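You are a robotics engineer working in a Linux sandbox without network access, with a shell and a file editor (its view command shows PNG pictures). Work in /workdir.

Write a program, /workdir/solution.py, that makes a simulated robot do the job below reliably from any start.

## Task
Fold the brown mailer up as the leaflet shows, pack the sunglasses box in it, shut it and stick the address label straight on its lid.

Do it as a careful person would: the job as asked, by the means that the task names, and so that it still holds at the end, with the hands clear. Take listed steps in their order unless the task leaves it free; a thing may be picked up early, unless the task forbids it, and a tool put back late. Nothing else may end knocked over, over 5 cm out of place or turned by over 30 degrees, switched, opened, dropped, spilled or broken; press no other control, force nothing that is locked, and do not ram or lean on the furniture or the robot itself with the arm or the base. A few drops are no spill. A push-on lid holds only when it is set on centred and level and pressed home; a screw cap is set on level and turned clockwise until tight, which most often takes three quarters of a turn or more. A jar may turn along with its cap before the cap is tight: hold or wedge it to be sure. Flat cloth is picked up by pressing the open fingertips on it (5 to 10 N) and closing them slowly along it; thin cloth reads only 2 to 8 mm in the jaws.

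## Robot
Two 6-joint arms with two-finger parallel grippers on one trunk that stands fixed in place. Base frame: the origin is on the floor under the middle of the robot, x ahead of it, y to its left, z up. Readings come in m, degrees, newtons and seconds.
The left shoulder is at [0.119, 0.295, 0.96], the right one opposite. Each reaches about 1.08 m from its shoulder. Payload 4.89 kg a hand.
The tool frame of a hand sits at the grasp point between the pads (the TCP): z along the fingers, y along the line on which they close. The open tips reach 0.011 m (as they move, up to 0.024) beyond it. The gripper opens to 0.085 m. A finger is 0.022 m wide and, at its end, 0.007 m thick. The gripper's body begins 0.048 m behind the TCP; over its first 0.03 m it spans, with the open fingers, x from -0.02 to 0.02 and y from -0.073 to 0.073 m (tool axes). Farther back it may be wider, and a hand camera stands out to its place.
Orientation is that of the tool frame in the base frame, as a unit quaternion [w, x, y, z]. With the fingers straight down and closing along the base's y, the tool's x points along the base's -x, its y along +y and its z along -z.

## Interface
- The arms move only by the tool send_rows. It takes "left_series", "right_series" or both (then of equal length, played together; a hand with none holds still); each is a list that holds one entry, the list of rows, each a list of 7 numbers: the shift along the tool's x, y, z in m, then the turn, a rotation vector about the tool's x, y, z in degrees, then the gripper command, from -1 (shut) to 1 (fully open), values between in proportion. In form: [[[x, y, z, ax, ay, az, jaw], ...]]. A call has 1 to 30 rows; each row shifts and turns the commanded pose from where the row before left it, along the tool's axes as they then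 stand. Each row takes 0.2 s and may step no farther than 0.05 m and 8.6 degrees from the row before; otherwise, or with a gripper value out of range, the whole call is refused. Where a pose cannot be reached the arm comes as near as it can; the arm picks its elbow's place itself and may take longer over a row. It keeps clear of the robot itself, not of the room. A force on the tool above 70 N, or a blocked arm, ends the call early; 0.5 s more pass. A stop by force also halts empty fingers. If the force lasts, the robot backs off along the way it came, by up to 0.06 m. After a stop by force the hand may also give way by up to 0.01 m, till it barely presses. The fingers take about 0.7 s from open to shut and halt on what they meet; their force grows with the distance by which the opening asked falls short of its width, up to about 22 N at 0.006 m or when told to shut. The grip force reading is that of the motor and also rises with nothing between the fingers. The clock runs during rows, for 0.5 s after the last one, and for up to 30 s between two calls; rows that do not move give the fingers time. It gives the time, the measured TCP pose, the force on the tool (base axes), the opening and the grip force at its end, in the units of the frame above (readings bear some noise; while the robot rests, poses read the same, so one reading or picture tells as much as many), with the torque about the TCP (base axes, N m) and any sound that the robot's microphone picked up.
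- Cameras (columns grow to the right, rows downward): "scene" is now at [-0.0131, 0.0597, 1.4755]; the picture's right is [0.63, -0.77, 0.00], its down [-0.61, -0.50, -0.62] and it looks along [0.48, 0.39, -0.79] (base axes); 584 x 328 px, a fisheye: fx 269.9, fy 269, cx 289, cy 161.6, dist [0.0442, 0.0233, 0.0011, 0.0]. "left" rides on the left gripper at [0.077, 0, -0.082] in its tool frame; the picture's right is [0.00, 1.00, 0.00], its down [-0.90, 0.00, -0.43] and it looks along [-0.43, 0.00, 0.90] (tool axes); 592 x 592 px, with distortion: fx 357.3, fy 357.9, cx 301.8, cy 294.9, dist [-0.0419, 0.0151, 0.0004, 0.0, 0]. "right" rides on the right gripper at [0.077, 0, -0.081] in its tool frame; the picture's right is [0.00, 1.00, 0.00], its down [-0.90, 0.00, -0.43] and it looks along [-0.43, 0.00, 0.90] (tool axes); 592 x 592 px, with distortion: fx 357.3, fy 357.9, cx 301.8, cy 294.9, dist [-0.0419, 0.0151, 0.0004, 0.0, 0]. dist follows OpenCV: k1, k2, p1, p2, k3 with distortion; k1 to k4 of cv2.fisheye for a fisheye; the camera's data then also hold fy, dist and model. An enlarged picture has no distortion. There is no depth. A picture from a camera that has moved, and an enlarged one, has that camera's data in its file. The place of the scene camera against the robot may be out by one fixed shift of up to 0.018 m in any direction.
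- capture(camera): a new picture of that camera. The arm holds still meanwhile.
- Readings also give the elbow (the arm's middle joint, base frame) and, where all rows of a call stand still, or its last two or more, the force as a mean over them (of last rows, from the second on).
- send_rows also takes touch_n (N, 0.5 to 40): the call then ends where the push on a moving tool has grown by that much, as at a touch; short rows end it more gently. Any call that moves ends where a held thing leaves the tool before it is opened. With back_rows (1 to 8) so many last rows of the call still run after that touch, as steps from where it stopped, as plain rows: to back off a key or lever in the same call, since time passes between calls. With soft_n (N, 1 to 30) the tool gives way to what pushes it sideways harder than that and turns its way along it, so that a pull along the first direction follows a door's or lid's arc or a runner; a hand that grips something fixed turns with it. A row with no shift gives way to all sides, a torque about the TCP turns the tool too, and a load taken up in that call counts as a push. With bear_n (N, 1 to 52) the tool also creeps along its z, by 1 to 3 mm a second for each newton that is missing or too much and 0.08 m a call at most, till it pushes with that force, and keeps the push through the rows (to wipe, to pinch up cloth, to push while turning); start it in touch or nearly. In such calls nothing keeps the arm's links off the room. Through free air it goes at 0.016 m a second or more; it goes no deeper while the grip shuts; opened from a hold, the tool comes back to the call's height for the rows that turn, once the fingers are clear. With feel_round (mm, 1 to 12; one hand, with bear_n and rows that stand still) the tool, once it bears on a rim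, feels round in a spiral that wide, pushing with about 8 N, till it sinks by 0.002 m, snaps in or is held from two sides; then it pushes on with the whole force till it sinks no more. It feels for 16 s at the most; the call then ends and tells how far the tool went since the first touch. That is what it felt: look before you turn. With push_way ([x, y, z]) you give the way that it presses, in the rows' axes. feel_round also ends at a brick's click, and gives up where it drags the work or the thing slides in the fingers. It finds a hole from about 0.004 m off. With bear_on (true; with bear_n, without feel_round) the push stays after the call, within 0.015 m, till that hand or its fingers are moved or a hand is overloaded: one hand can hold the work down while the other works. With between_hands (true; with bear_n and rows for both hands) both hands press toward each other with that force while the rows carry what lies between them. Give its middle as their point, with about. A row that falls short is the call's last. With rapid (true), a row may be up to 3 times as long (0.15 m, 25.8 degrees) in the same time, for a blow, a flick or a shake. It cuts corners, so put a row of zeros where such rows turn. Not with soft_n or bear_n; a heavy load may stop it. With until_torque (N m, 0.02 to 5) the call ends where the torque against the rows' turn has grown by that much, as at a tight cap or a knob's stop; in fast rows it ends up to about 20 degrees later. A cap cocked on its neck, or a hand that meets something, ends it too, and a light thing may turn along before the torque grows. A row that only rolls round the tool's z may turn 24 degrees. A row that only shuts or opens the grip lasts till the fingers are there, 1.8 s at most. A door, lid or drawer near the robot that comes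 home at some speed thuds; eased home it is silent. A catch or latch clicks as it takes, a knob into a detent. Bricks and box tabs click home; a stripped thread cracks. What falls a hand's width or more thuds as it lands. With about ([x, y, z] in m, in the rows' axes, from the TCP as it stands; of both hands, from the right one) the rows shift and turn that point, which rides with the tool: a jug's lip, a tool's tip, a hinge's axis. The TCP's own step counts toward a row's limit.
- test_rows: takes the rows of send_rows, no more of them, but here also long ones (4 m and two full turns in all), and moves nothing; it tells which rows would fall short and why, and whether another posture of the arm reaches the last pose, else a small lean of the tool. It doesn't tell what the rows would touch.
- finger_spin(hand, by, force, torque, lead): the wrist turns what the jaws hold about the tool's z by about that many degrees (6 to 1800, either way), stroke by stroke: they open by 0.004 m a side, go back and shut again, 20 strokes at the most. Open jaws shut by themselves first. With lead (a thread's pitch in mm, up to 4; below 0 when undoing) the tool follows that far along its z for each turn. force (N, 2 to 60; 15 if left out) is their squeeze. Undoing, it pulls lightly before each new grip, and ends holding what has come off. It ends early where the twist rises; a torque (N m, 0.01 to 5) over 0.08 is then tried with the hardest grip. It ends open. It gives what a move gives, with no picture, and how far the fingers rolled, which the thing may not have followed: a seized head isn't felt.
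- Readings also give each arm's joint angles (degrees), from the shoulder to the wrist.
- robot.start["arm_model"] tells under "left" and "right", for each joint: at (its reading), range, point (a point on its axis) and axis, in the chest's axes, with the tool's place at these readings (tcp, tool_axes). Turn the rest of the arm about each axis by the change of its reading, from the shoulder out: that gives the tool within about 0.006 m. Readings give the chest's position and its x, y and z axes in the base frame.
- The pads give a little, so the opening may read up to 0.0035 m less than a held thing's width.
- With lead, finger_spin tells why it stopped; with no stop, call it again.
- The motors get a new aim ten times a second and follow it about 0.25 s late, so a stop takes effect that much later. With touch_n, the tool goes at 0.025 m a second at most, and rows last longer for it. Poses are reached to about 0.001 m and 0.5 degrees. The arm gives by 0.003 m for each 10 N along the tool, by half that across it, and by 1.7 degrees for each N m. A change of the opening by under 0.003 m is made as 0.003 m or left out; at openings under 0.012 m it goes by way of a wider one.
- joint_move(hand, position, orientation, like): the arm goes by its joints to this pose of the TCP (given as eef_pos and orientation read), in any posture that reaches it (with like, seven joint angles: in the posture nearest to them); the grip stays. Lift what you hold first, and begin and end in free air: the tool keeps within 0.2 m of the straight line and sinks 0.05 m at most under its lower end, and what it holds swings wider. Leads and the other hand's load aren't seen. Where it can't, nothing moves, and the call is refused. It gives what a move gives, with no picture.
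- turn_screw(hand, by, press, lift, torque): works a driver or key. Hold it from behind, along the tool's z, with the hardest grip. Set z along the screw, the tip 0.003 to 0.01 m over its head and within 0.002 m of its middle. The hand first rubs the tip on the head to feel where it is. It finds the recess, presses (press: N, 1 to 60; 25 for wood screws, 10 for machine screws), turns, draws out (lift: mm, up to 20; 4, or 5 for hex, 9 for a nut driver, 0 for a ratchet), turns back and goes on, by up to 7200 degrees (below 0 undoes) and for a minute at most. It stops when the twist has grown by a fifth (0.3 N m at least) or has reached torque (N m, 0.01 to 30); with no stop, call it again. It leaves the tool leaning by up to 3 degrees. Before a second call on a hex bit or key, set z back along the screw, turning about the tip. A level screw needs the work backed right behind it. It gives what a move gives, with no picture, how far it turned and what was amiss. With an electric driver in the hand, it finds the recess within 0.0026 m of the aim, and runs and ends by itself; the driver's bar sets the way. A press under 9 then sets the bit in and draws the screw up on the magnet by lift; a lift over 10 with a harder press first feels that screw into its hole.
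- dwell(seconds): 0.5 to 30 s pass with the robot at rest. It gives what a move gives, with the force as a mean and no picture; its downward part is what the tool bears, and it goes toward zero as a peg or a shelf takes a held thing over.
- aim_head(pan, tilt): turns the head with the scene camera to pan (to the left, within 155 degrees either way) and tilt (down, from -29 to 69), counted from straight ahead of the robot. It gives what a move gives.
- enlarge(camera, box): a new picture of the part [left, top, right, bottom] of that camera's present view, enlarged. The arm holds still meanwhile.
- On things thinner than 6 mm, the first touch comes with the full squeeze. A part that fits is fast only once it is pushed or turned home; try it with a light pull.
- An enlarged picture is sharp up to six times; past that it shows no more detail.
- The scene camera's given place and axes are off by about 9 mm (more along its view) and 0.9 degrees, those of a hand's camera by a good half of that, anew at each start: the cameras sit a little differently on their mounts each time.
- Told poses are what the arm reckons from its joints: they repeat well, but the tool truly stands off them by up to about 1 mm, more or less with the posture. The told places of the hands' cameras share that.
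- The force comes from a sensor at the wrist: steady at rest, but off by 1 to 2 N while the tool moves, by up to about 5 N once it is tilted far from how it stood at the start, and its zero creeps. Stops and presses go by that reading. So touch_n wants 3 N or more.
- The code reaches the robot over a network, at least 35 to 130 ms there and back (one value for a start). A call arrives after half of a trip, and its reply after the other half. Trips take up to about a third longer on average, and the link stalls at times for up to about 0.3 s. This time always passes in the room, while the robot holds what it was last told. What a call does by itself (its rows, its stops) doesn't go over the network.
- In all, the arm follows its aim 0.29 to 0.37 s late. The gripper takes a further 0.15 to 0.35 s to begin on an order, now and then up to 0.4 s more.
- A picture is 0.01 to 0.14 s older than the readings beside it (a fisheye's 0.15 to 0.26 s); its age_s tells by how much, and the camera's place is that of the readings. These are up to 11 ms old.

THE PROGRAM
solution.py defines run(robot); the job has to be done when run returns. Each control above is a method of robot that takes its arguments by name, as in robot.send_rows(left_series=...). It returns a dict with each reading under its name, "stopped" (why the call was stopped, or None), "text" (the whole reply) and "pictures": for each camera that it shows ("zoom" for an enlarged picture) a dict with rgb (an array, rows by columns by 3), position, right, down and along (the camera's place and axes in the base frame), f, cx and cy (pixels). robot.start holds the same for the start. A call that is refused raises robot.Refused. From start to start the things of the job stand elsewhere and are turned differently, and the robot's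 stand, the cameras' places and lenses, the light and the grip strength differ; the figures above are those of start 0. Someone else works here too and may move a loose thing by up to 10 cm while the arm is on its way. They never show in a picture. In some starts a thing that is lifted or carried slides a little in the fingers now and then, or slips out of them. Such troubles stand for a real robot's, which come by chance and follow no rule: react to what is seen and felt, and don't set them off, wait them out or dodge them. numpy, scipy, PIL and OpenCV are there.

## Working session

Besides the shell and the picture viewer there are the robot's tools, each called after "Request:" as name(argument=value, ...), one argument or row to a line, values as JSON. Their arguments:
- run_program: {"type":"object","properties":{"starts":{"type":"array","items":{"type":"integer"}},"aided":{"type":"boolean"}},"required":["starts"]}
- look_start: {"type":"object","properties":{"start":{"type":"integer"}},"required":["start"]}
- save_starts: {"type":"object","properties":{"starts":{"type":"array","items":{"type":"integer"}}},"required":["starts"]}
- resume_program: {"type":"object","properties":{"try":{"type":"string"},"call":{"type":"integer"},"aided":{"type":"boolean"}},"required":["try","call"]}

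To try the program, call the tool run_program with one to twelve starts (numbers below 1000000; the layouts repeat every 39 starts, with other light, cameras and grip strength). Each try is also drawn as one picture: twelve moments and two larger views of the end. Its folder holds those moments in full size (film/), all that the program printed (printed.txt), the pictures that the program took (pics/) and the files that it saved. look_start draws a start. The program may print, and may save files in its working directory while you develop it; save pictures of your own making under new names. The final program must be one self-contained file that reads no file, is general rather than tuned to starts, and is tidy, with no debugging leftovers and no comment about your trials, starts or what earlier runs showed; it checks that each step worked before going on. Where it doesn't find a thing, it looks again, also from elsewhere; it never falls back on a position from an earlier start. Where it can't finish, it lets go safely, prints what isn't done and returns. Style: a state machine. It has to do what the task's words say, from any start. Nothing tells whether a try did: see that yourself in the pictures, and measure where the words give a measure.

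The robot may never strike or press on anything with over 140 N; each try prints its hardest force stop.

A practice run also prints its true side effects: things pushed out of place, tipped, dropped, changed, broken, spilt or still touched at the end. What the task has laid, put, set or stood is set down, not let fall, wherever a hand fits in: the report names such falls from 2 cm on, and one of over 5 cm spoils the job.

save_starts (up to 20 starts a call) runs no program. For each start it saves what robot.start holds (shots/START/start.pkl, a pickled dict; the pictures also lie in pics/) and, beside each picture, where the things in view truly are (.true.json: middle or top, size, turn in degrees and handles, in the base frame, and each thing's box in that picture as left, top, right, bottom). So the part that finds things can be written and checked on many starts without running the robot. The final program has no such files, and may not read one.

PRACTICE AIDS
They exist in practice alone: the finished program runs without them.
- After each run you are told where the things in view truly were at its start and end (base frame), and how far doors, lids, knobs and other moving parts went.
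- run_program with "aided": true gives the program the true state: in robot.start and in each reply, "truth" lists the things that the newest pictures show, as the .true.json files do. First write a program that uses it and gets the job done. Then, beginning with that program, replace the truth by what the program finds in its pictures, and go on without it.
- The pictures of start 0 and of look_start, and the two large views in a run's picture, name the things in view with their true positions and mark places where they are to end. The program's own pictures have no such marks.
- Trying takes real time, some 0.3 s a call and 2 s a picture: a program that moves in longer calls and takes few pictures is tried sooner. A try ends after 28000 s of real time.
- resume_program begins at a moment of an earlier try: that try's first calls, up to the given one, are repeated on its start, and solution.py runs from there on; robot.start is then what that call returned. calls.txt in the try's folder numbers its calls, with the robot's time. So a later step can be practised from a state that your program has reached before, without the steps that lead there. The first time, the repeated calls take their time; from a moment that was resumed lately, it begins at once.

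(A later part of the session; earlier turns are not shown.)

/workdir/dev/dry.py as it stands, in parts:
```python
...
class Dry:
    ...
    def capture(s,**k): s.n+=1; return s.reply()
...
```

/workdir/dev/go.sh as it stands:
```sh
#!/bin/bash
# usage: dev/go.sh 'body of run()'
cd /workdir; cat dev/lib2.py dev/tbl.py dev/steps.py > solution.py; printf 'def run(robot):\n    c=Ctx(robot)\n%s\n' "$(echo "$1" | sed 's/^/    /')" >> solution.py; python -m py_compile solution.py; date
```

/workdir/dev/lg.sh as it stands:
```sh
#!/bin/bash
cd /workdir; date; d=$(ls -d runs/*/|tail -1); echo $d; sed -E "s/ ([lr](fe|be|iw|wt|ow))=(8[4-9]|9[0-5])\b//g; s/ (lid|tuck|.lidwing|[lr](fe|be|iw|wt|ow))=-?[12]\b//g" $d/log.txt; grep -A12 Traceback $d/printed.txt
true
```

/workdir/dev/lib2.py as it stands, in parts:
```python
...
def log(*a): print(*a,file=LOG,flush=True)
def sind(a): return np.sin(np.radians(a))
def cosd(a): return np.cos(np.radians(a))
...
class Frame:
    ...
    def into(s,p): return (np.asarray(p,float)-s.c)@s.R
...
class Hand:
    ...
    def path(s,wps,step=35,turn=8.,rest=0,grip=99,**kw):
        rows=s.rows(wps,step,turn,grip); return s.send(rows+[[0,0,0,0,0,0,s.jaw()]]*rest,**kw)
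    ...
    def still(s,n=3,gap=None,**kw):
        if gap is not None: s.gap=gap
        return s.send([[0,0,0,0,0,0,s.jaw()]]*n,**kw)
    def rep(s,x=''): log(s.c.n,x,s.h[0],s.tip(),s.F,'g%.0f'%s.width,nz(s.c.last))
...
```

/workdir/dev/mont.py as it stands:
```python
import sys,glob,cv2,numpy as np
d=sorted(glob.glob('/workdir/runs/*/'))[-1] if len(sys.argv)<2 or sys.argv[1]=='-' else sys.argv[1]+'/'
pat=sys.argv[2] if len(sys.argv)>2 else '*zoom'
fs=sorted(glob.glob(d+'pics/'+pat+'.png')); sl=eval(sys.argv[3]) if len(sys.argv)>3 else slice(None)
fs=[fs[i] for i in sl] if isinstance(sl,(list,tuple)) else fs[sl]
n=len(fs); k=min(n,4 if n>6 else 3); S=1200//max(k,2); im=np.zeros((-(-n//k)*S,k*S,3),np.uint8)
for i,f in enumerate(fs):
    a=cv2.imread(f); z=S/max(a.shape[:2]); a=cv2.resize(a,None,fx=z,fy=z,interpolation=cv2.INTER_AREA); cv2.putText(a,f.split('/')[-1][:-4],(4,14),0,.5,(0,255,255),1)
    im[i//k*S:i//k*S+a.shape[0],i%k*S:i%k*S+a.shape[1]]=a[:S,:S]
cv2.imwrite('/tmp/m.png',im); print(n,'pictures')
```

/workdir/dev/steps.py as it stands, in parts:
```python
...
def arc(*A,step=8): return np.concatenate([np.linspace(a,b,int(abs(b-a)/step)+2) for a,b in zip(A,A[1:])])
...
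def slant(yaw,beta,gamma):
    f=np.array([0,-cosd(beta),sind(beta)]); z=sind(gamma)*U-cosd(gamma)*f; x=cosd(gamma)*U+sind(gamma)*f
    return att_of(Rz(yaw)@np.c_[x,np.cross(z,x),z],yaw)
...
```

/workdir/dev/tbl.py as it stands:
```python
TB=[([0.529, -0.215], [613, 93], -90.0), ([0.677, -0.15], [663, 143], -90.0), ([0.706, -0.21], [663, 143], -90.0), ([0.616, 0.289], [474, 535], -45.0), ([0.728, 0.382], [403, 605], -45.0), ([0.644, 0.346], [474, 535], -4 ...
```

Request:
resume_program(
  try="033_start2",
  call=281,
  aided=true,
)

```text
start 2: the program ran to its end; ended at 752 s after 10 calls; force stops 0; side effects: po goods broken; po label is still touched; picture: runs/034_start2/film.png
truly, at the start (base frame, m): brown mailer middle [0.529, -0.215, 0.741], turned -86.0 degrees; sunglasses box middle [0.608, -0.525, 0.758], turned -19.0 degrees; brown mailer inside top [0.533, -0.215, 0.743], turned -86.0 degrees; address label middle [0.771, -0.518, 0.815], turned -73.0 degrees; brown mailer right front ear middle [0.448, -0.341, 0.741], turned to -0.0 degrees (shut 90.0, open 0.0); brown mailer right inner wall middle [0.542, -0.414, 0.741], turned to 0.0 degrees (shut 90.0, open 0.0); brown mailer right wall top middle [0.539, -0.38, 0.741], turned to 0.0 degrees (shut 90.0, open 0.0); brown mailer right outer wall middle [0.537, -0.345, 0.741], turned to -0.0 degrees (shut 90.0, open 0.0); brown mailer left wall top middle [0.519, -0.05, 0.741], turned to 0.0 degrees (shut 90.0, open 0.0); brown mailer left inner wall middle [0.517, -0.016, 0.741], turned to 0.0 degrees (shut 90.0, open 0.0); brown mailer left outer wall middle [0.521, -0.085, 0.741], turned to -0.0 degrees (shut 90.0, open 0.0); brown mailer left back ear middle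 [0.611, -0.089, 0.741], turned to 0.0 degrees (shut 90.0, open 0.0); ear grip middle [0.613, 0.093, 0.764], turned -90.0 degrees; brow pad middle [0.543, 0.093, 0.754], turned -90.0 degrees; brown mailer left front ear middle [0.433, -0.1, 0.741], turned to -0.0 degrees (shut 90.0, open 0.0); side shield middle [0.686, 0.093, 0.772], turned -90.0 degrees
truly, at the end (base frame, m): address label middle [0.788, -0.515, 0.839], turned -73.0 degrees; label feeder middle [0.807, -0.506, 0.783], turned -73.0 degrees; brown mailer lid middle [0.647, -0.233, 0.802], turned to 91.1 degrees (shut 90.0, open 0.0); brown mailer front wall middle [0.59, -0.251, 0.773], turned to 89.2 degrees (shut 90.0, open 0.0); brow pad middle [0.543, 0.179, 0.754], turned -90.0 degrees; ear grip middle [0.613, 0.179, 0.764], turned -90.0 degrees; brow pad middle [0.543, 0.093, 0.754], turned -90.0 degrees; ear grip middle [0.613, 0.093, 0.764], turned -90.0 degrees; side shield middle [0.686, 0.179, 0.772], turned -90.0 degrees; glasses job board middle [0.648, 0.321, 0.754], turned -90.0 degrees; glazing cradle middle [0.673, 0.321, 0.759], turned -90.0 degrees; brown mailer left wall top middle [0.62, -0.142, 0.804], turned to 92.6 degrees (shut 90.0, open 0.0); side shield middle [0.686, 0.093, 0.772], turned -90.0 degrees; right sport temple middle [0.766, 0.174, 0.816], turned -90.0 degrees; brown mailer left outer wall middle [0.619, -0.139, 0.773], turned to 89.6 degrees (shut 90.0, open 0.0); left sport temple middle [0.766, 0.099, 0.816], turned -90.0 degrees
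truly, parts that move: brown mailer right front ear turns from 90 (shut) to 0 (open) degrees: -0 at the start, -0 to -0 on the way, -0 at the end; brown mailer right inner wall turns from 90 (shut) to 0 (open) degrees: 0 at the start, 0 to 94.7 on the way, 94.7 at the end; brown mailer right wall top turns from 90 (shut) to 0 (open) degrees: 0 at the start, 0 to 84.6 on the way, 84.6 at the end; brown mailer right outer wall turns from 90 (shut) to 0 (open) degrees: -0 at the start, -0 to 89.6 on the way, 89.6 at the end; brown mailer left wall top turns from 90 (shut) to 0 (open) degrees: 0 at the start, 0 to 92.7 on the way, 92.6 at the end; brown mailer left inner wall turns from 90 (shut) to 0 (open) degrees: 0 at the start, 0 to 86.8 on the way, 86.8 at the end; brown mailer left outer wall turns from 90 (shut) to 0 (open) degrees: -0 at the start, -0 to 90.4 on the way, 89.6 at the end; brown mailer left back ear turns from 90 (shut) to 0 (open) degrees: 0 at the start, 0 to 0 on the way, 0 at the end
```

```bash
cd /workdir && dev/lg.sh | sed -E 's/ (bw|fw|lid|.lidwing|tuck)=(8[89]|9[0-2])//g' ; python dev/mont.py - '*' 'slice(-12,None)'
```

```text
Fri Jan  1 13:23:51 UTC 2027
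runs/034_start2/
2 beta 55 r [307.    1.1  88.9] [2.1 1.5 5.1] g0
   label [309.3  33.   89. ] -1.0 0 [0.1, 0.1, 0.0] [0.814, 0.843]
4 beta 75 r [307.    6.1  90.8] [0.4 4.1 4. ] g0
   label [310.3  35.9  91. ] -1.0 0 [0.1, 0.1, 0.0] [0.814, 0.848]
6 beta 100 r [306.7  12.8  90.2] [ 0.9  7.7 -0.1] g0
   label [310.3  35.9  92. ] -1.0 0 [0.1, 0.1, 0.0] [0.814, 0.849]
8 peel 6 r [307.2  13.8  92.3] [ -2.  -10.6  -1.5] g0
   label [310.3  35.9  91. ] -1.0 0 [0.1, 0.1, 0.0] [0.814, 0.849]
10 peel 16 r [307.4  23.4 105. ] [ -2.8 -18.3   1.7] g1
   label [309.9  44.4  99. ] -1.0 6 [0.1, 0.1, 0.0] [0.819, 0.859]
5 pictures
```

View /tmp/m.png

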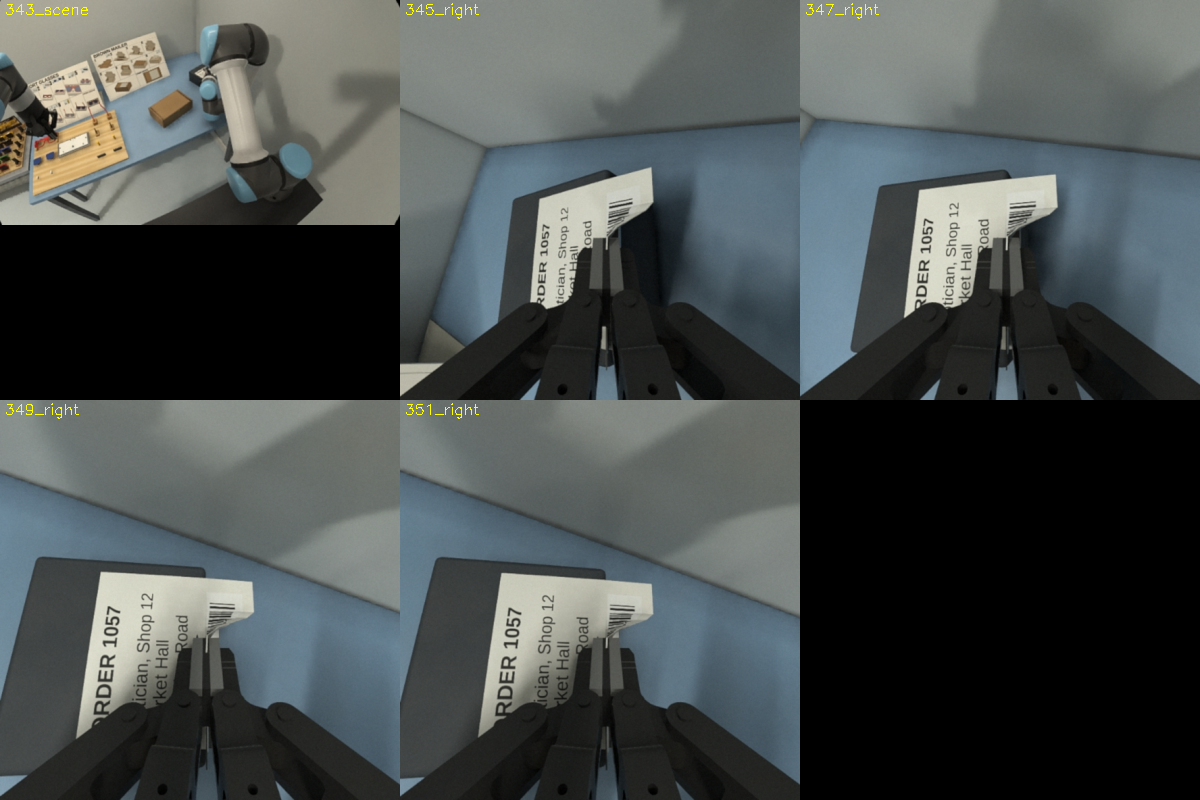

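```bash
cd /workdir && python - <<'E'
import cv2,numpy as np
f=lambda p,x,y,w,h: cv2.resize(cv2.imread(p)[y:y+h,x:x+w],None,fx=2.5,fy=2.5,interpolation=cv2.INTER_CUBIC)
A=[f('runs/033_start2/pics/343_right.png',200,200,200,200),f('runs/033_start2/pics/346_right.png',200,200,200,200),f('runs/034_start2/pics/345_right.png',200,200,200,200),f('runs/034_start2/pics/351_right.png',200,230,200,200)]
cv2.imwrite('/tmp/m.png',np.vstack([np.hstack(A[:2]),np.hstack(A[2:])]))
E
ls runs/034_start2/film; cat runs/034_start2/printed.txt | head
```

```text
00_650s.png
01_650s.png
02_687s.png
03_687s.png
04_687s.png
05_725s.png
06_725s.png
07_739s.png
08_739s.png
09_739s.png
10_752s.png
11_752s.png
```

View /tmp/m.png

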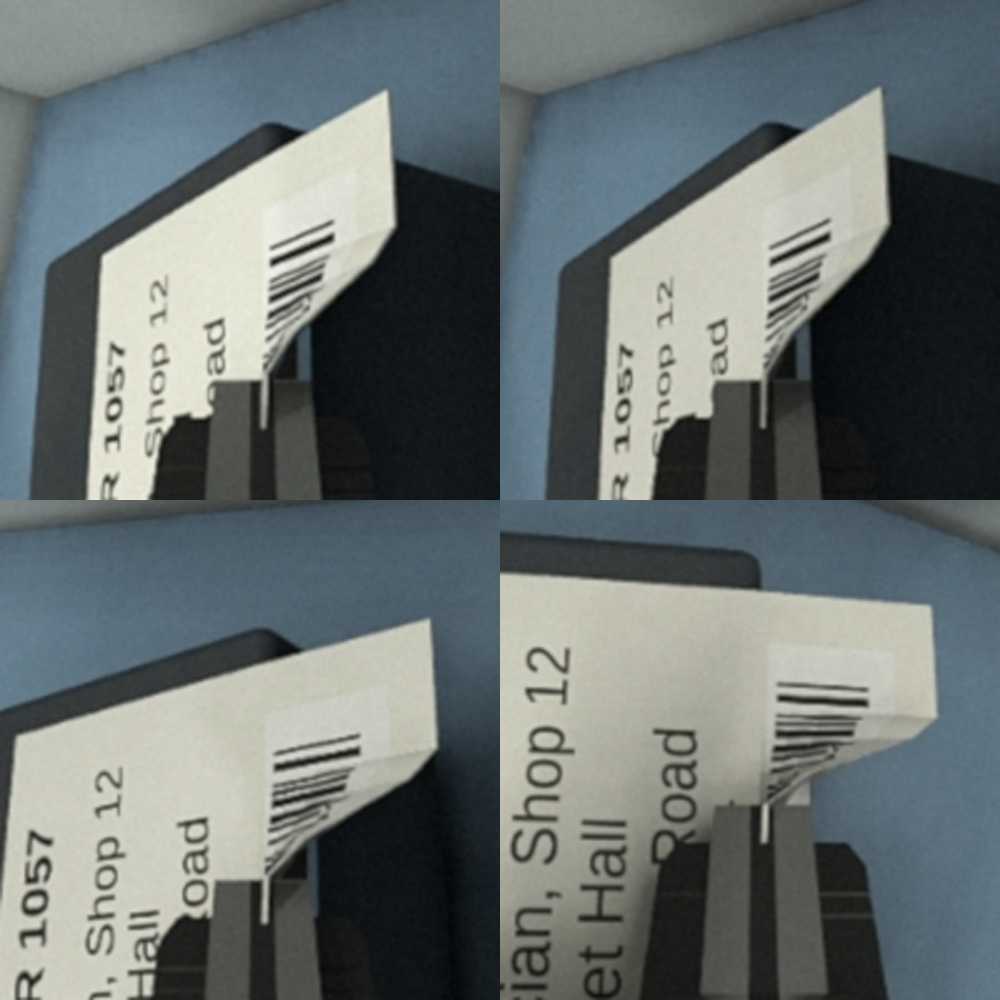

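View /workdir/runs/033_start2/pics/355_right.png

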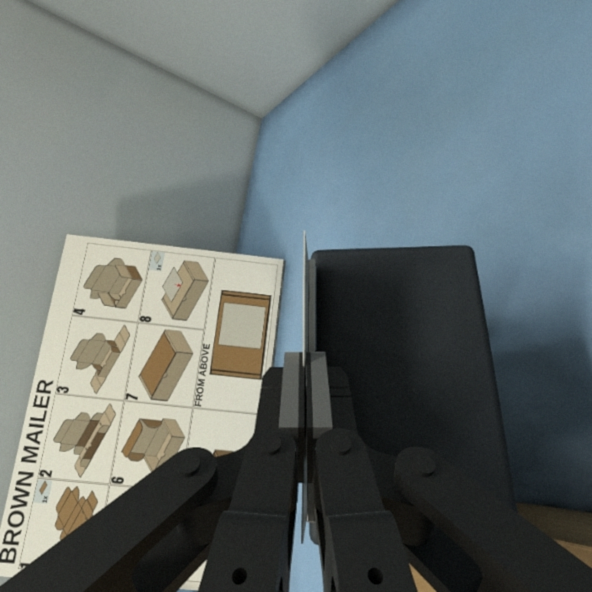

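```bash
cd /workdir
cat >> dev/steps.py <<'E'
def feeder(c):
    for t in c.last.get('truth',[]):
        if t['name'] in('label feeder','address label'): log('   ',t['name'],c.M.into(np.array(t['centre'])*1000),t['yaw']-c.M.yaw,t['tilt'],t['foot_top_z'])
def pulls(c,Lb,gamma=45):
    H=c.N; H.finger=0; H.gap=0; c.M=Lb; H.rep('start'); feeder(c)
    P=lambda b,d=0,e=0: (np.array([0,-17-e,75])+np.array([0,-cosd(b),sind(b)])*(16+d),slant(0,b,gamma))
    H.path([P(b) for b in arc(35,24,step=5)],turn=5,rest=3); H.rep('flat')
    for e in range(3,60,3 ):
        H.path([P(24,0,e)],rest=4); H.rep('pull %d'%e); feeder(c)
        if np.linalg.norm(H.F)>14: break
    c.r.capture(camera=H.h)
    if np.linalg.norm(H.F)<14: return
    H.still(15); H.rep('waited'); H.path([P(24)]+[P(b) for b in arc(24,80,step=5)],turn=5,rest=3); H.rep('upright'); feeder(c)
    for d in range(2,30,2):
        H.path([P(80,d)],rest=4); H.rep('up %d'%d); feeder(c)
    c.r.capture(camera=H.h)
E
dev/go.sh "c.T=Frame((613,93),-90); pulls(c,Frame((771,-518),-73))"
```

```text
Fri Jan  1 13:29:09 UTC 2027
```

Request:
resume_program(
  try="033_start2",
  call=281,
  aided=true,
)

```text
start 2: the program crashed; ended at 739 s after 1 calls; force stops 0; side effects: po goods broken; picture: runs/035_start2/film.png
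truly, at the start (base frame, m): brown mailer middle [0.529, -0.215, 0.741], turned -86.0 degrees; sunglasses box middle [0.608, -0.525, 0.758], turned -19.0 degrees; brown mailer inside top [0.533, -0.215, 0.743], turned -86.0 degrees; address label middle [0.771, -0.518, 0.815], turned -73.0 degrees; brown mailer right front ear middle [0.448, -0.341, 0.741], turned to -0.0 degrees (shut 90.0, open 0.0); brown mailer right inner wall middle [0.542, -0.414, 0.741], turned to 0.0 degrees (shut 90.0, open 0.0); brown mailer right wall top middle [0.539, -0.38, 0.741], turned to 0.0 degrees (shut 90.0, open 0.0); brown mailer right outer wall middle [0.537, -0.345, 0.741], turned to -0.0 degrees (shut 90.0, open 0.0); brown mailer left wall top middle [0.519, -0.05, 0.741], turned to 0.0 degrees (shut 90.0, open 0.0); brown mailer left inner wall middle [0.517, -0.016, 0.741], turned to 0.0 degrees (shut 90.0, open 0.0); brown mailer left outer wall middle [0.521, -0.085, 0.741], turned to -0.0 degrees (shut 90.0, open 0.0); brown mailer left back ear middle [0.611, -0.089, 0.741], turned to 0.0 degrees (shut 90.0, open 0.0); ear grip middle [0.613, 0.093, 0.764], turned -90.0 degrees; brow pad middle [0.543, 0.093, 0.754], turned -90.0 degrees; brown mailer left front ear middle [0.433, -0.1, 0.741], turned to -0.0 degrees (shut 90.0, open 0.0); side shield middle [0.686, 0.093, 0.772], turned -90.0 degrees
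truly, at the end (base frame, m): address label middle [0.771, -0.518, 0.815], turned -73.0 degrees; label feeder middle [0.802, -0.508, 0.777], turned -73.0 degrees; brown mailer right wall top middle [0.675, -0.325, 0.805], turned to 84.6 degrees (shut 90.0, open 0.0); brown mailer lid middle [0.647, -0.233, 0.802], turned to 91.1 degrees (shut 90.0, open 0.0); brown mailer front wall middle [0.59, -0.251, 0.773], turned to 89.2 degrees (shut 90.0, open 0.0); brow pad middle [0.543, 0.179, 0.754], turned -90.0 degrees; ear grip middle [0.613, 0.179, 0.764], turned -90.0 degrees; brow pad middle [0.543, 0.093, 0.754], turned -90.0 degrees; ear grip middle [0.613, 0.093, 0.764], turned -90.0 degrees; side shield middle [0.686, 0.179, 0.772], turned -90.0 degrees; glasses job board middle [0.648, 0.321, 0.754], turned -90.0 degrees; glazing cradle middle [0.673, 0.321, 0.759], turned -90.0 degrees; brown mailer left wall top middle [0.62, -0.142, 0.804], turned to 92.6 degrees (shut 90.0, open 0.0); side shield middle [0.686, 0.093, 0.772], turned -90.0 degrees; right sport temple middle [0.766, 0.174, 0.816], turned -90.0 degrees; brown mailer left outer wall middle [0.619, -0.139, 0.773], turned to 89.6 degrees (shut 90.0, open 0.0)
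truly, parts that move: brown mailer right front ear turns from 90 (shut) to 0 (open) degrees: -0 at the start, -0 to -0 on the way, -0 at the end; brown mailer right inner wall turns from 90 (shut) to 0 (open) degrees: 0 at the start, 0 to 0 on the way, 0 at the end; brown mailer right wall top turns from 90 (shut) to 0 (open) degrees: 0 at the start, 0 to 84.6 on the way, 84.6 at the end; brown mailer right outer wall turns from 90 (shut) to 0 (open) degrees: -0 at the start, -0 to -0 on the way, -0 at the end; brown mailer left wall top turns from 90 (shut) to 0 (open) degrees: 0 at the start, 0 to 92.6 on the way, 92.6 at the end; brown mailer left inner wall turns from 90 (shut) to 0 (open) degrees: 0 at the start, 0 to 0 on the way, 0 at the end; brown mailer left outer wall turns from 90 (shut) to 0 (open) degrees: -0 at the start, -0 to 89.6 on the way, 89.6 at the end; brown mailer left back ear turns from 90 (shut) to 0 (open) degrees: 0 at the start, 0 to 0 on the way, 0 at the end
Traceback (most recent call last):
  File "solution.py", line 325, in run
    c=Ctx(robot)
  File "solution.py", line 98, in __init__
    c.M=thing(r,'brown mailer') or thing(robot.start,'brown mailer'); c.L=Hand(c,'left'); c.R=Hand(c,'right')
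                                                                          ~~~~^^^^^^^^^^
  File "solution.py", line 26, in __init__
    s.att=np.array([s.mid(),0,0]); s.sync(); s.n=1
                    ~~~~~^^
  File "solution.py", line 40, in mid
    def mid(s): d=s.c.M.c-s.base; return 180+np.degrees(np.arctan2(d[1],d[0]))-12*s.side
                  ^^^^^^^
AttributeError: 'NoneType' object has no attribute 'c'
```

```bash
cd /workdir && dev/lg.sh | sed -E 's/ (bw|fw|lid|.lidwing|tuck)=(8[89]|9[0-2])//g' | tr -s ' ' | awk '/^ /{printf " |%s",$0;next}{printf "\n%s",$0}' | sed 's/address label/L/; s/label feeder/F/'; python dev/mont.py - '*right'
```

```text
Fri Jan 1 13:29:59 UTC 2027
runs/035_start2/
  File "/workdir/dev/mont.py", line 6, in <module>
    n=len(fs); k=min(n,4 if n>6 else 3); S=1200//max(k,2); im=np.zeros((-(-n//k)*S,k*S,3),np.uint8)
                                                                          ~~^^~
ZeroDivisionError: integer division or modulo by zero
```

```bash
cd /workdir && sed -i "s/or thing(robot.start,'brown mailer');/or thing(robot.start,'brown mailer') or Frame((650,-234),-72);/" dev/lib2.py && dev/go.sh "c.T=Frame((613,93),-90); c.M=Frame((771,-518),-73); f=np.array([0,-cosd(35),sind(35)]); c.N.path([(np.array([0,-20,75])+f*13.8,slant(0,35,45),0)],grip=8,rest=5); pulls(c,c.M)"; cat > dev/lg2.sh <<'E'
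#!/bin/bash
/workdir/dev/lg.sh | sed -E 's/ (bw|fw|lid|.lidwing|tuck)=(8[89]|9[0-2])//g' | tr -s ' ' | awk '/^ /{printf " |%s",$0;next}{printf "\n%s",$0}' | sed 's/address label/L/; s/label feeder/F/'
E
chmod +x dev/lg2.sh
```

```text
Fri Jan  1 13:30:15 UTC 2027
```

Request:
resume_program(
  try="033_start2",
  call=281,
  aided=true,
)

```text
start 2: the program ran to its end; ended at 769 s after 23 calls; force stops 0; side effects: po goods broken; po label is still touched; picture: runs/036_start2/film.png
truly, at the start (base frame, m): brown mailer middle [0.529, -0.215, 0.741], turned -86.0 degrees; sunglasses box middle [0.608, -0.525, 0.758], turned -19.0 degrees; brown mailer inside top [0.533, -0.215, 0.743], turned -86.0 degrees; address label middle [0.771, -0.518, 0.815], turned -73.0 degrees; brown mailer right front ear middle [0.448, -0.341, 0.741], turned to -0.0 degrees (shut 90.0, open 0.0); brown mailer right inner wall middle [0.542, -0.414, 0.741], turned to 0.0 degrees (shut 90.0, open 0.0); brown mailer right wall top middle [0.539, -0.38, 0.741], turned to 0.0 degrees (shut 90.0, open 0.0); brown mailer right outer wall middle [0.537, -0.345, 0.741], turned to -0.0 degrees (shut 90.0, open 0.0); brown mailer left wall top middle [0.519, -0.05, 0.741], turned to 0.0 degrees (shut 90.0, open 0.0); brown mailer left inner wall middle [0.517, -0.016, 0.741], turned to 0.0 degrees (shut 90.0, open 0.0); brown mailer left outer wall middle [0.521, -0.085, 0.741], turned to -0.0 degrees (shut 90.0, open 0.0); brown mailer left back ear middle [0.611, -0.089, 0.741], turned to 0.0 degrees (shut 90.0, open 0.0); ear grip middle [0.613, 0.093, 0.764], turned -90.0 degrees; brow pad middle [0.543, 0.093, 0.754], turned -90.0 degrees; brown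 mailer left front ear middle [0.433, -0.1, 0.741], turned to -0.0 degrees (shut 90.0, open 0.0); side shield middle [0.686, 0.093, 0.772], turned -90.0 degrees
truly, at the end (base frame, m): address label middle [0.721, -0.533, 0.822], turned -72.0 degrees; label feeder middle [0.751, -0.523, 0.777], turned -72.0 degrees; brown mailer right wall top middle [0.675, -0.325, 0.805], turned to 84.6 degrees (shut 90.0, open 0.0); brown mailer front wall middle [0.59, -0.251, 0.773], turned to 89.2 degrees (shut 90.0, open 0.0); brown mailer lid middle [0.647, -0.233, 0.802], turned to 91.1 degrees (shut 90.0, open 0.0); brow pad middle [0.543, 0.179, 0.754], turned -90.0 degrees; ear grip middle [0.613, 0.179, 0.764], turned -90.0 degrees; brow pad middle [0.543, 0.093, 0.754], turned -90.0 degrees; ear grip middle [0.613, 0.093, 0.764], turned -90.0 degrees; side shield middle [0.686, 0.179, 0.772], turned -90.0 degrees; glasses job board middle [0.648, 0.321, 0.754], turned -90.0 degrees; glazing cradle middle [0.673, 0.321, 0.759], turned -90.0 degrees; side shield middle [0.686, 0.093, 0.772], turned -90.0 degrees; brown mailer left wall top middle [0.62, -0.142, 0.804], turned to 92.6 degrees (shut 90.0, open 0.0); right sport temple middle [0.766, 0.174, 0.816], turned -90.0 degrees; brown mailer left outer wall middle [0.619, -0.139, 0.773], turned to 89.6 degrees (shut 90.0, open 0.0)
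truly, parts that move: brown mailer right front ear turns from 90 (shut) to 0 (open) degrees: -0 at the start, -0 to -0 on the way, -0 at the end; brown mailer right inner wall turns from 90 (shut) to 0 (open) degrees: 0 at the start, 0 to 0 on the way, 0 at the end; brown mailer right wall top turns from 90 (shut) to 0 (open) degrees: 0 at the start, 0 to 84.6 on the way, 84.6 at the end; brown mailer right outer wall turns from 90 (shut) to 0 (open) degrees: -0 at the start, -0 to -0 on the way, -0 at the end; brown mailer left wall top turns from 90 (shut) to 0 (open) degrees: 0 at the start, 0 to 92.6 on the way, 92.6 at the end; brown mailer left inner wall turns from 90 (shut) to 0 (open) degrees: 0 at the start, 0 to 0 on the way, 0 at the end; brown mailer left outer wall turns from 90 (shut) to 0 (open) degrees: -0 at the start, -0 to 89.6 on the way, 89.6 at the end; brown mailer left back ear turns from 90 (shut) to 0 (open) degrees: 0 at the start, 0 to 0 on the way, 0 at the end
```

```bash
cd /workdir && dev/lg2.sh; python dev/mont.py - '*right'
```

```text
Fri Jan 1 13:32:44 UTC 2027
runs/036_start2/
2 start r [ -0.5 -29.6 84.5] [-1.5 2. 4.1] g0 | L [ 0.6 1.9 84. ] 0.0 0 [0.814, 0.835] | F [-0.5 32.6 37. ] 0.0 0 [0.74, 0.815] | stop: 3 stopped in row 6 (right hand): the arm was blocked (forearm on something outside); the commanded pose is now the measured one
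3 flat r [ -0.7 -31.2 82.4] [-1.5 -4.6 1.9] g0 | stop: 4 stopped in row 3 (right hand): the arm was blocked (forearm on something outside); the commanded pose is now the measured one
4 pull 3 r [ -0.7 -32.6 82.3] [-2.6 -5.7 0.5] g0 | L [-0.3 -1. 82. ] 0.0 0 [0.814, 0.83] | F [-0.8 31.6 37. ] 0.0 0 [0.74, 0.815] | stop: 5 stopped in row 2 (right hand): the arm was blocked (forearm on something outside); the commanded pose is now the measured one
5 pull 6 r [ -0.7 -33. 82.3] [-5. -9.1 1.6] g0 | L [-0.3 -1. 82. ] 0.0 0 [0.814, 0.83] | F [-1.1 30.7 37. ] 0.0 0 [0.74, 0.815] | stop: 6 stopped in row 3 (right hand): the arm was blocked (forearm on something outside); the commanded pose is now the measured one
6 pull 9 r [ -1. -34.8 83.1] [ -5. -12.1 -3.1] g0 | L [-0.9 -2.9 83. ] 0.0 0 [0.815, 0.831] | F [-0.7 28.5 38. ] 0.0 0 [0.74, 0.816] | stop: 7 stopped in row 2 (right hand): the arm was blocked (forearm on something outside); the commanded pose is now the measured one
7 pull 12 r [ -0.8 -35.9 84.1] [ -1.2 -11.2 -3.1] g0 | L [-0.2 -4.1 84. ] 0.0 1 [0.816, 0.832] | F [-1. 27.5 38. ] 0.0 1 [0.74, 0.817] | stop: 8 stopped in row 2 (right hand): the arm was blocked (forearm on something outside); the commanded pose is now the measured one
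8 pull 15 r [ -0.6 -37.3 82.9] [-4.5 -8.1 -5.3] g0 | L [-0.5 -5.1 83. ] 0.0 0 [0.815, 0.831] | F [-0.3 26.2 38. ] 0.0 0 [0.74, 0.816] | stop: 9 stopped in row 3 (right hand): the arm was blocked; the commanded pose is now the measured one
9 pull 18 r [ -0.7 -40. 82.7] [-5.3 -7.2 -6.4] g0 | L [-0.4 -8.2 83. ] 0.0 0 [0.815, 0.83] | F [-1.2 23.4 38. ] 0.0 0 [0.74, 0.815] | stop: 10 stopped in row 3 (right hand): the arm was blocked (forearm on something outside); the commanded pose is now the measured one
10 pull 21 r [ -0.6 -42.9 83.2] [-3.5 -9.1 -5.1] g0 | L [ -0.1 -10.4 83. ] 0.0 1 [0.815, 0.831] | F [-0.8 21.2 38. ] 0.0 1 [0.74, 0.816] | stop: 11 stopped in row 3 (right hand): the arm was blocked (forearm on something outside); the commanded pose is now the measured one
11 pull 24 r [ -0.8 -43.9 85. ] [-4.9 -8.2 -5.1] g0 | L [ -0.6 -12.4 84. ] 0.0 2 [0.816, 0.833] | F [-0.5 19. 39. ] 0.0 2 [0.74, 0.818] | stop: 12 stopped in row 3 (right hand): the arm was blocked (forearm on something outside); the commanded pose is now the measured one
12 pull 27 r [ -0.4 -47.3 84.8] [ -6.5 -11. -2.9] g0 | L [ -0.6 -15.5 84. ] 0.0 1 [0.816, 0.833] | F [-0.4 15.8 39. ] 0.0 1 [0.74, 0.818] | stop: 13 stopped in row 3 (right hand): the arm was blocked (forearm on something outside); the commanded pose is now the measured one
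13 pull 30 r [ -0.7 -51.5 85.4] [ -4.3 -10.8 -4.1] g0 | L [ -0.8 -19.6 85. ] 0.0 2 [0.816, 0.833] | F [-0.9 10.7 39. ] 0.0 2 [0.74, 0.818] | stop: 14 stopped in row 3 (right hand): the arm was blocked (forearm on something outside); the commanded pose is now the measured one
14 pull 33 r [ -0.5 -54.9 82.3] [-3.2 -7.7 -2.6] g0 | L [ -0.7 -22.8 82. ] 1.0 0 [0.814, 0.83] | F [-1.5 8.8 37. ] 1.0 0 [0.74, 0.815] | stop: 15 stopped in row 3 (right hand): the arm was blocked (forearm on something outside); the commanded pose is now the measured one
15 pull 36 r [ -0.6 -61.6 82. ] [-0.5 -2. 0.4] g0 | L [ -0.5 -29.1 82. ] 1.0 0 [0.814, 0.83] | F [-1.3 2.5 37. ] 1.0 0 [0.74, 0.815]
16 pull 39 r [ -0.4 -66. 81.7] [-2.7 7.5 -0.8] g0 | L [ 0.2 -33.5 82. ] 1.0 0 [0.814, 0.829] | F [-1.5 -1.6 37. ] 1.0 0 [0.74, 0.815]
17 pull 42 r [ -0.4 -68.5 81.6] [-2.8 8.3 0.3] g0 | L [ -0.7 -36.4 82. ] 1.0 0 [0.814, 0.829] | F [-1.2 -3.8 37. ] 1.0 0 [0.74, 0.815]
18 pull 45 r [ -0.4 -71.6 81.7] [-3.5 9.5 0.2] g0 | L [ -0.6 -39.6 82. ] 1.0 0 [0.814, 0.829] | F [-1.1 -7. 37. ] 1.0 0 [0.74, 0.815]
19 pull 48 r [ -0.4 -75. 81.5] [-2.6 8.5 0.7] g0 | L [ -0.5 -42.7 82. ] 1.0 0 [0.814, 0.829] | F [ -1.3 -11.1 37. ] 1.0 0 [0.74, 0.815]
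20 pull 51 r [ -0.4 -78.1 81.9] [-2.1 6.5 1.3] g0 | L [ -0.4 -45.9 82. ] 1.0 0 [0.814, 0.829] | F [ -1.2 -14.3 37. ] 1.0 0 [0.74, 0.815]
21 pull 54 r [ -0.5 -81.2 81.6] [-3.3 6.6 0.1] g0 | L [ -0.4 -49. 82. ] 1.0 0 [0.814, 0.829] | F [ -1.1 -17.4 37. ] 1.0 0 [0.74, 0.815]
22 pull 57 r [ 0.2 -84.3 81.7] [-3. 7.4 1.2] g0 | L [ -0.3 -52.2 82. ] 1.0 0 [0.814, 0.829] | F [ -1.1 -20.6 37. ] 1.0 0 [0.74, 0.815]1 pictures
```

```bash
cd /workdir
python - <<'E'
s=open('dev/steps.py').read()
a=s.index('def pulls')
s=s[:a]+'''def pulls(c,Lb,gamma=45):
    H=c.N; H.finger=0; c.M=Lb; H.rep('start'); feeder(c)
    P=lambda b,d=0,e=0: (np.array([0,-16.7,76.5+e])+np.array([0,-cosd(b),sind(b)])*(17+d),slant(0,b,gamma))
    H.path([P(35)],rest=2); H.rep('open')
    for g in (30,18,12,0): H.path([(*P(35),g)],grip=6,rest=4); H.rep('gap'); feeder(c)
    for e in (2,4,7):
        H.path([P(35,0,e)],rest=4); H.rep('up %d'%e); feeder(c)
    if np.linalg.norm(H.F)>5: 
        H.path([P(b) for b in arc(35,85,step=5)],turn=5,rest=3); H.rep('upright'); feeder(c)
        for d in range(2,20,2):
            H.path([P(85,d)],rest=4); H.rep('up %d'%d); feeder(c)
        H.still(30); H.rep('waited'); feeder(c)
    else: H.path([P(35,0,60)],rest=4); H.rep('free'); feeder(c)
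    c.r.capture(camera=H.h)
'''
open('dev/steps.py','w').write(s)
E
dev/go.sh "c.T=Frame((613,93),-90); pulls(c,Frame((771,-518),-73))"
```

```text
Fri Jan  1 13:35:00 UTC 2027
```

Request:
resume_program(
  try="033_start2",
  call=281,
  aided=true,
)

```text
start 2: the program ran to its end; ended at 783 s after 21 calls; force stops 0; side effects: po goods broken; po label is still touched; picture: runs/037_start2/film.png
truly, at the start (base frame, m): brown mailer middle [0.529, -0.215, 0.741], turned -86.0 degrees; sunglasses box middle [0.608, -0.525, 0.758], turned -19.0 degrees; brown mailer inside top [0.533, -0.215, 0.743], turned -86.0 degrees; address label middle [0.771, -0.518, 0.815], turned -73.0 degrees; brown mailer right front ear middle [0.448, -0.341, 0.741], turned to -0.0 degrees (shut 90.0, open 0.0); brown mailer right inner wall middle [0.542, -0.414, 0.741], turned to 0.0 degrees (shut 90.0, open 0.0); brown mailer right wall top middle [0.539, -0.38, 0.741], turned to 0.0 degrees (shut 90.0, open 0.0); brown mailer right outer wall middle [0.537, -0.345, 0.741], turned to -0.0 degrees (shut 90.0, open 0.0); brown mailer left wall top middle [0.519, -0.05, 0.741], turned to 0.0 degrees (shut 90.0, open 0.0); brown mailer left inner wall middle [0.517, -0.016, 0.741], turned to 0.0 degrees (shut 90.0, open 0.0); brown mailer left outer wall middle [0.521, -0.085, 0.741], turned to -0.0 degrees (shut 90.0, open 0.0); brown mailer left back ear middle [0.611, -0.089, 0.741], turned to 0.0 degrees (shut 90.0, open 0.0); ear grip middle [0.613, 0.093, 0.764], turned -90.0 degrees; brow pad middle [0.543, 0.093, 0.754], turned -90.0 degrees; brown mailer left front ear middle [0.433, -0.1, 0.741], turned to -0.0 degrees (shut 90.0, open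 0.0); side shield middle [0.686, 0.093, 0.772], turned -90.0 degrees
truly, at the end (base frame, m): address label middle [0.769, -0.518, 0.832], turned -73.0 degrees; label feeder middle [0.801, -0.509, 0.777], turned -73.0 degrees; brown mailer right wall top middle [0.675, -0.325, 0.805], turned to 84.6 degrees (shut 90.0, open 0.0); brown mailer lid middle [0.647, -0.233, 0.802], turned to 91.1 degrees (shut 90.0, open 0.0); brown mailer front wall middle [0.59, -0.251, 0.773], turned to 89.2 degrees (shut 90.0, open 0.0); brow pad middle [0.543, 0.179, 0.754], turned -90.0 degrees; ear grip middle [0.613, 0.179, 0.764], turned -90.0 degrees; brow pad middle [0.543, 0.093, 0.754], turned -90.0 degrees; ear grip middle [0.613, 0.093, 0.764], turned -90.0 degrees; side shield middle [0.686, 0.179, 0.772], turned -90.0 degrees; glasses job board middle [0.648, 0.321, 0.754], turned -90.0 degrees; glazing cradle middle [0.673, 0.321, 0.759], turned -90.0 degrees; brown mailer left wall top middle [0.62, -0.142, 0.804], turned to 92.6 degrees (shut 90.0, open 0.0); side shield middle [0.686, 0.093, 0.772], turned -90.0 degrees; right sport temple middle [0.766, 0.174, 0.816], turned -90.0 degrees; brown mailer left outer wall middle [0.619, -0.139, 0.773], turned to 89.6 degrees (shut 90.0, open 0.0)
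truly, parts that move: brown mailer right front ear turns from 90 (shut) to 0 (open) degrees: -0 at the start, -0 to -0 on the way, -0 at the end; brown mailer right inner wall turns from 90 (shut) to 0 (open) degrees: 0 at the start, 0 to 0 on the way, 0 at the end; brown mailer right wall top turns from 90 (shut) to 0 (open) degrees: 0 at the start, 0 to 84.6 on the way, 84.6 at the end; brown mailer right outer wall turns from 90 (shut) to 0 (open) degrees: -0 at the start, -0 to -0 on the way, -0 at the end; brown mailer left wall top turns from 90 (shut) to 0 (open) degrees: 0 at the start, 0 to 92.6 on the way, 92.6 at the end; brown mailer left inner wall turns from 90 (shut) to 0 (open) degrees: 0 at the start, 0 to 0 on the way, 0 at the end; brown mailer left outer wall turns from 90 (shut) to 0 (open) degrees: -0 at the start, -0 to 89.6 on the way, 89.6 at the end; brown mailer left back ear turns from 90 (shut) to 0 (open) degrees: 0 at the start, 0 to 0 on the way, 0 at the end
```

```bash
cd /workdir && dev/lg2.sh; python dev/mont.py - '*right'
```

```text
Fri Jan 1 13:38:10 UTC 2027
runs/037_start2/
1 start r [ 0.3 -30.8 78.3] [-1.1 -3. 1.2] g46 | L [ 0. 0. 75.] 0.0 0 [0.814, 0.816] | F [-0.5 32.6 37. ] 0.0 0 [0.74, 0.815]
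2 open r [ -0.6 -31.5 86. ] [-1. -2.7 1.2] g46
3 gap r [ 0.2 -31.3 86.3] [-1.2 -2.6 1.2] g30 | L [ 0. 0. 78.] 0.0 0 [0.814, 0.821] | F [-0.5 32.6 37. ] 0.0 0 [0.74, 0.815]
4 gap r [ 0. -31.5 85.8] [-1.1 -2.7 1.3] g18 | L [ 0. 0. 81.] 0.0 0 [0.814, 0.827] | F [-0.5 32.6 37. ] 0.0 0 [0.74, 0.815]
5 gap r [ 0.1 -31.5 85.8] [-1.1 -2.4 0.8] g12 | L [ 0.3 1. 82. ] 0.0 0 [0.814, 0.83] | F [-0.5 32.6 37. ] 0.0 0 [0.74, 0.815]
6 gap r [ -0.1 -31.6 85.7] [-1.8 -2.7 1.1] g0 | L [ 0.6 1.9 85. ] 0.0 0 [0.814, 0.835] | F [-0.5 32.6 37. ] 0.0 0 [0.74, 0.815]
7 up 2 r [ -0.1 -31.6 85.9] [-1.2 -3.7 -4.8] g0 | L [ 0.6 1.9 85. ] 0.0 0 [0.814, 0.835] | F [-0.5 32.6 37. ] 0.0 0 [0.74, 0.815]
8 up 4 r [ -0. -30.6 87.3] [-2.2 -2.8 -8.3] g0 | L [ 0.9 2.9 86. ] 0.0 1 [0.816, 0.837] | F [-0.5 32.6 38. ] 0.0 1 [0.74, 0.817]
9 up 7 r [ 0.5 -29.7 89.6] [ -1.7 -1. -10.7] g0 | L [ 1.2 3.8 88. ] 0.0 2 [0.816, 0.839] | F [-0.2 33.5 39. ] 0.0 2 [0.74, 0.819]
10 upright r [ 0.7 -19.8 96.4] [-0.1 -9.1 -2.8] g0 | L [ 3.3 7.4 92. ] 0.0 0 [0.814, 0.849] | F [ 0.2 31.3 37. ] 0.0 0 [0.74, 0.815]
11 up 2 r [ 0.6 -19.7 97.7] [-0.2 -9.7 -2.9] g0 | L [ 3.3 7.4 92. ] 0.0 0 [0.814, 0.849] | F [ 0.2 31.3 37. ] 0.0 0 [0.74, 0.815]
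12 up 4 r [ 0.7 -20. 99.5] [-0.7 -8.1 -3. ] g0 | L [ 3.3 7.4 92. ] 0.0 0 [0.814, 0.849] | F [ 0.2 31.3 37. ] 0.0 0 [0.74, 0.815]
13 up 6 r [ 0.7 -20. 101.5] [-1.1 -7.3 -3. ] g0 | L [ 3.3 7.4 92. ] 0.0 0 [0.814, 0.849] | F [ 0.2 31.3 37. ] 0.0 0 [0.74, 0.815]
14 up 8 r [ 1. -20. 103.1] [-0.2 -8.5 -2.3] g1 | L [ 3.3 7.4 92. ] 0.0 0 [0.814, 0.849] | F [ 0.2 31.3 37. ] 0.0 0 [0.74, 0.815]
15 up 10 r [ 1. -20.1 105.7] [-0.7 -7. -3.5] g1 | L [ 3.3 7.4 92. ] 0.0 0 [0.814, 0.849] | F [ 0.2 31.3 37. ] 0.0 0 [0.74, 0.815]
16 up 12 r [ 1.3 -19.9 107.6] [-1.2 -6.6 -2.5] g1 | L [ 0.4 -2.2 92. ] 0.0 0 [0.814, 0.849] | F [ 0.2 31.3 37. ] 0.0 0 [0.74, 0.815]
17 up 14 r [ 1.1 -19.9 110. ] [-0.2 -4.5 -2.5] g1 | L [ 0.4 -2.2 92. ] 0.0 0 [0.814, 0.849] | F [ 0.2 31.3 37. ] 0.0 0 [0.74, 0.815]
18 up 16 r [ 0.6 -19.8 111.7] [ 1.6 -3.1 -0.7] g1 | L [ 0.4 -2.2 92. ] 0.0 0 [0.814, 0.849] | F [ 0.2 31.3 37. ] 0.0 0 [0.74, 0.815]
19 up 18 r [ 0.2 -19.9 112. ] [ 1.5 -2.9 0.1] g1 | L [-0.6 -1.9 92. ] 0.0 0 [0.814, 0.849] | F [ 0.2 31.3 37. ] 0.0 0 [0.74, 0.815]
20 waited r [ 0. -20.1 112.2] [ 0. -2.6 -0.2] g0 | L [-0.6 -1.9 92. ] 0.0 0 [0.814, 0.849] | F [ 0.2 31.3 37. ] 0.0 0 [0.74, 0.815]1 pictures
```

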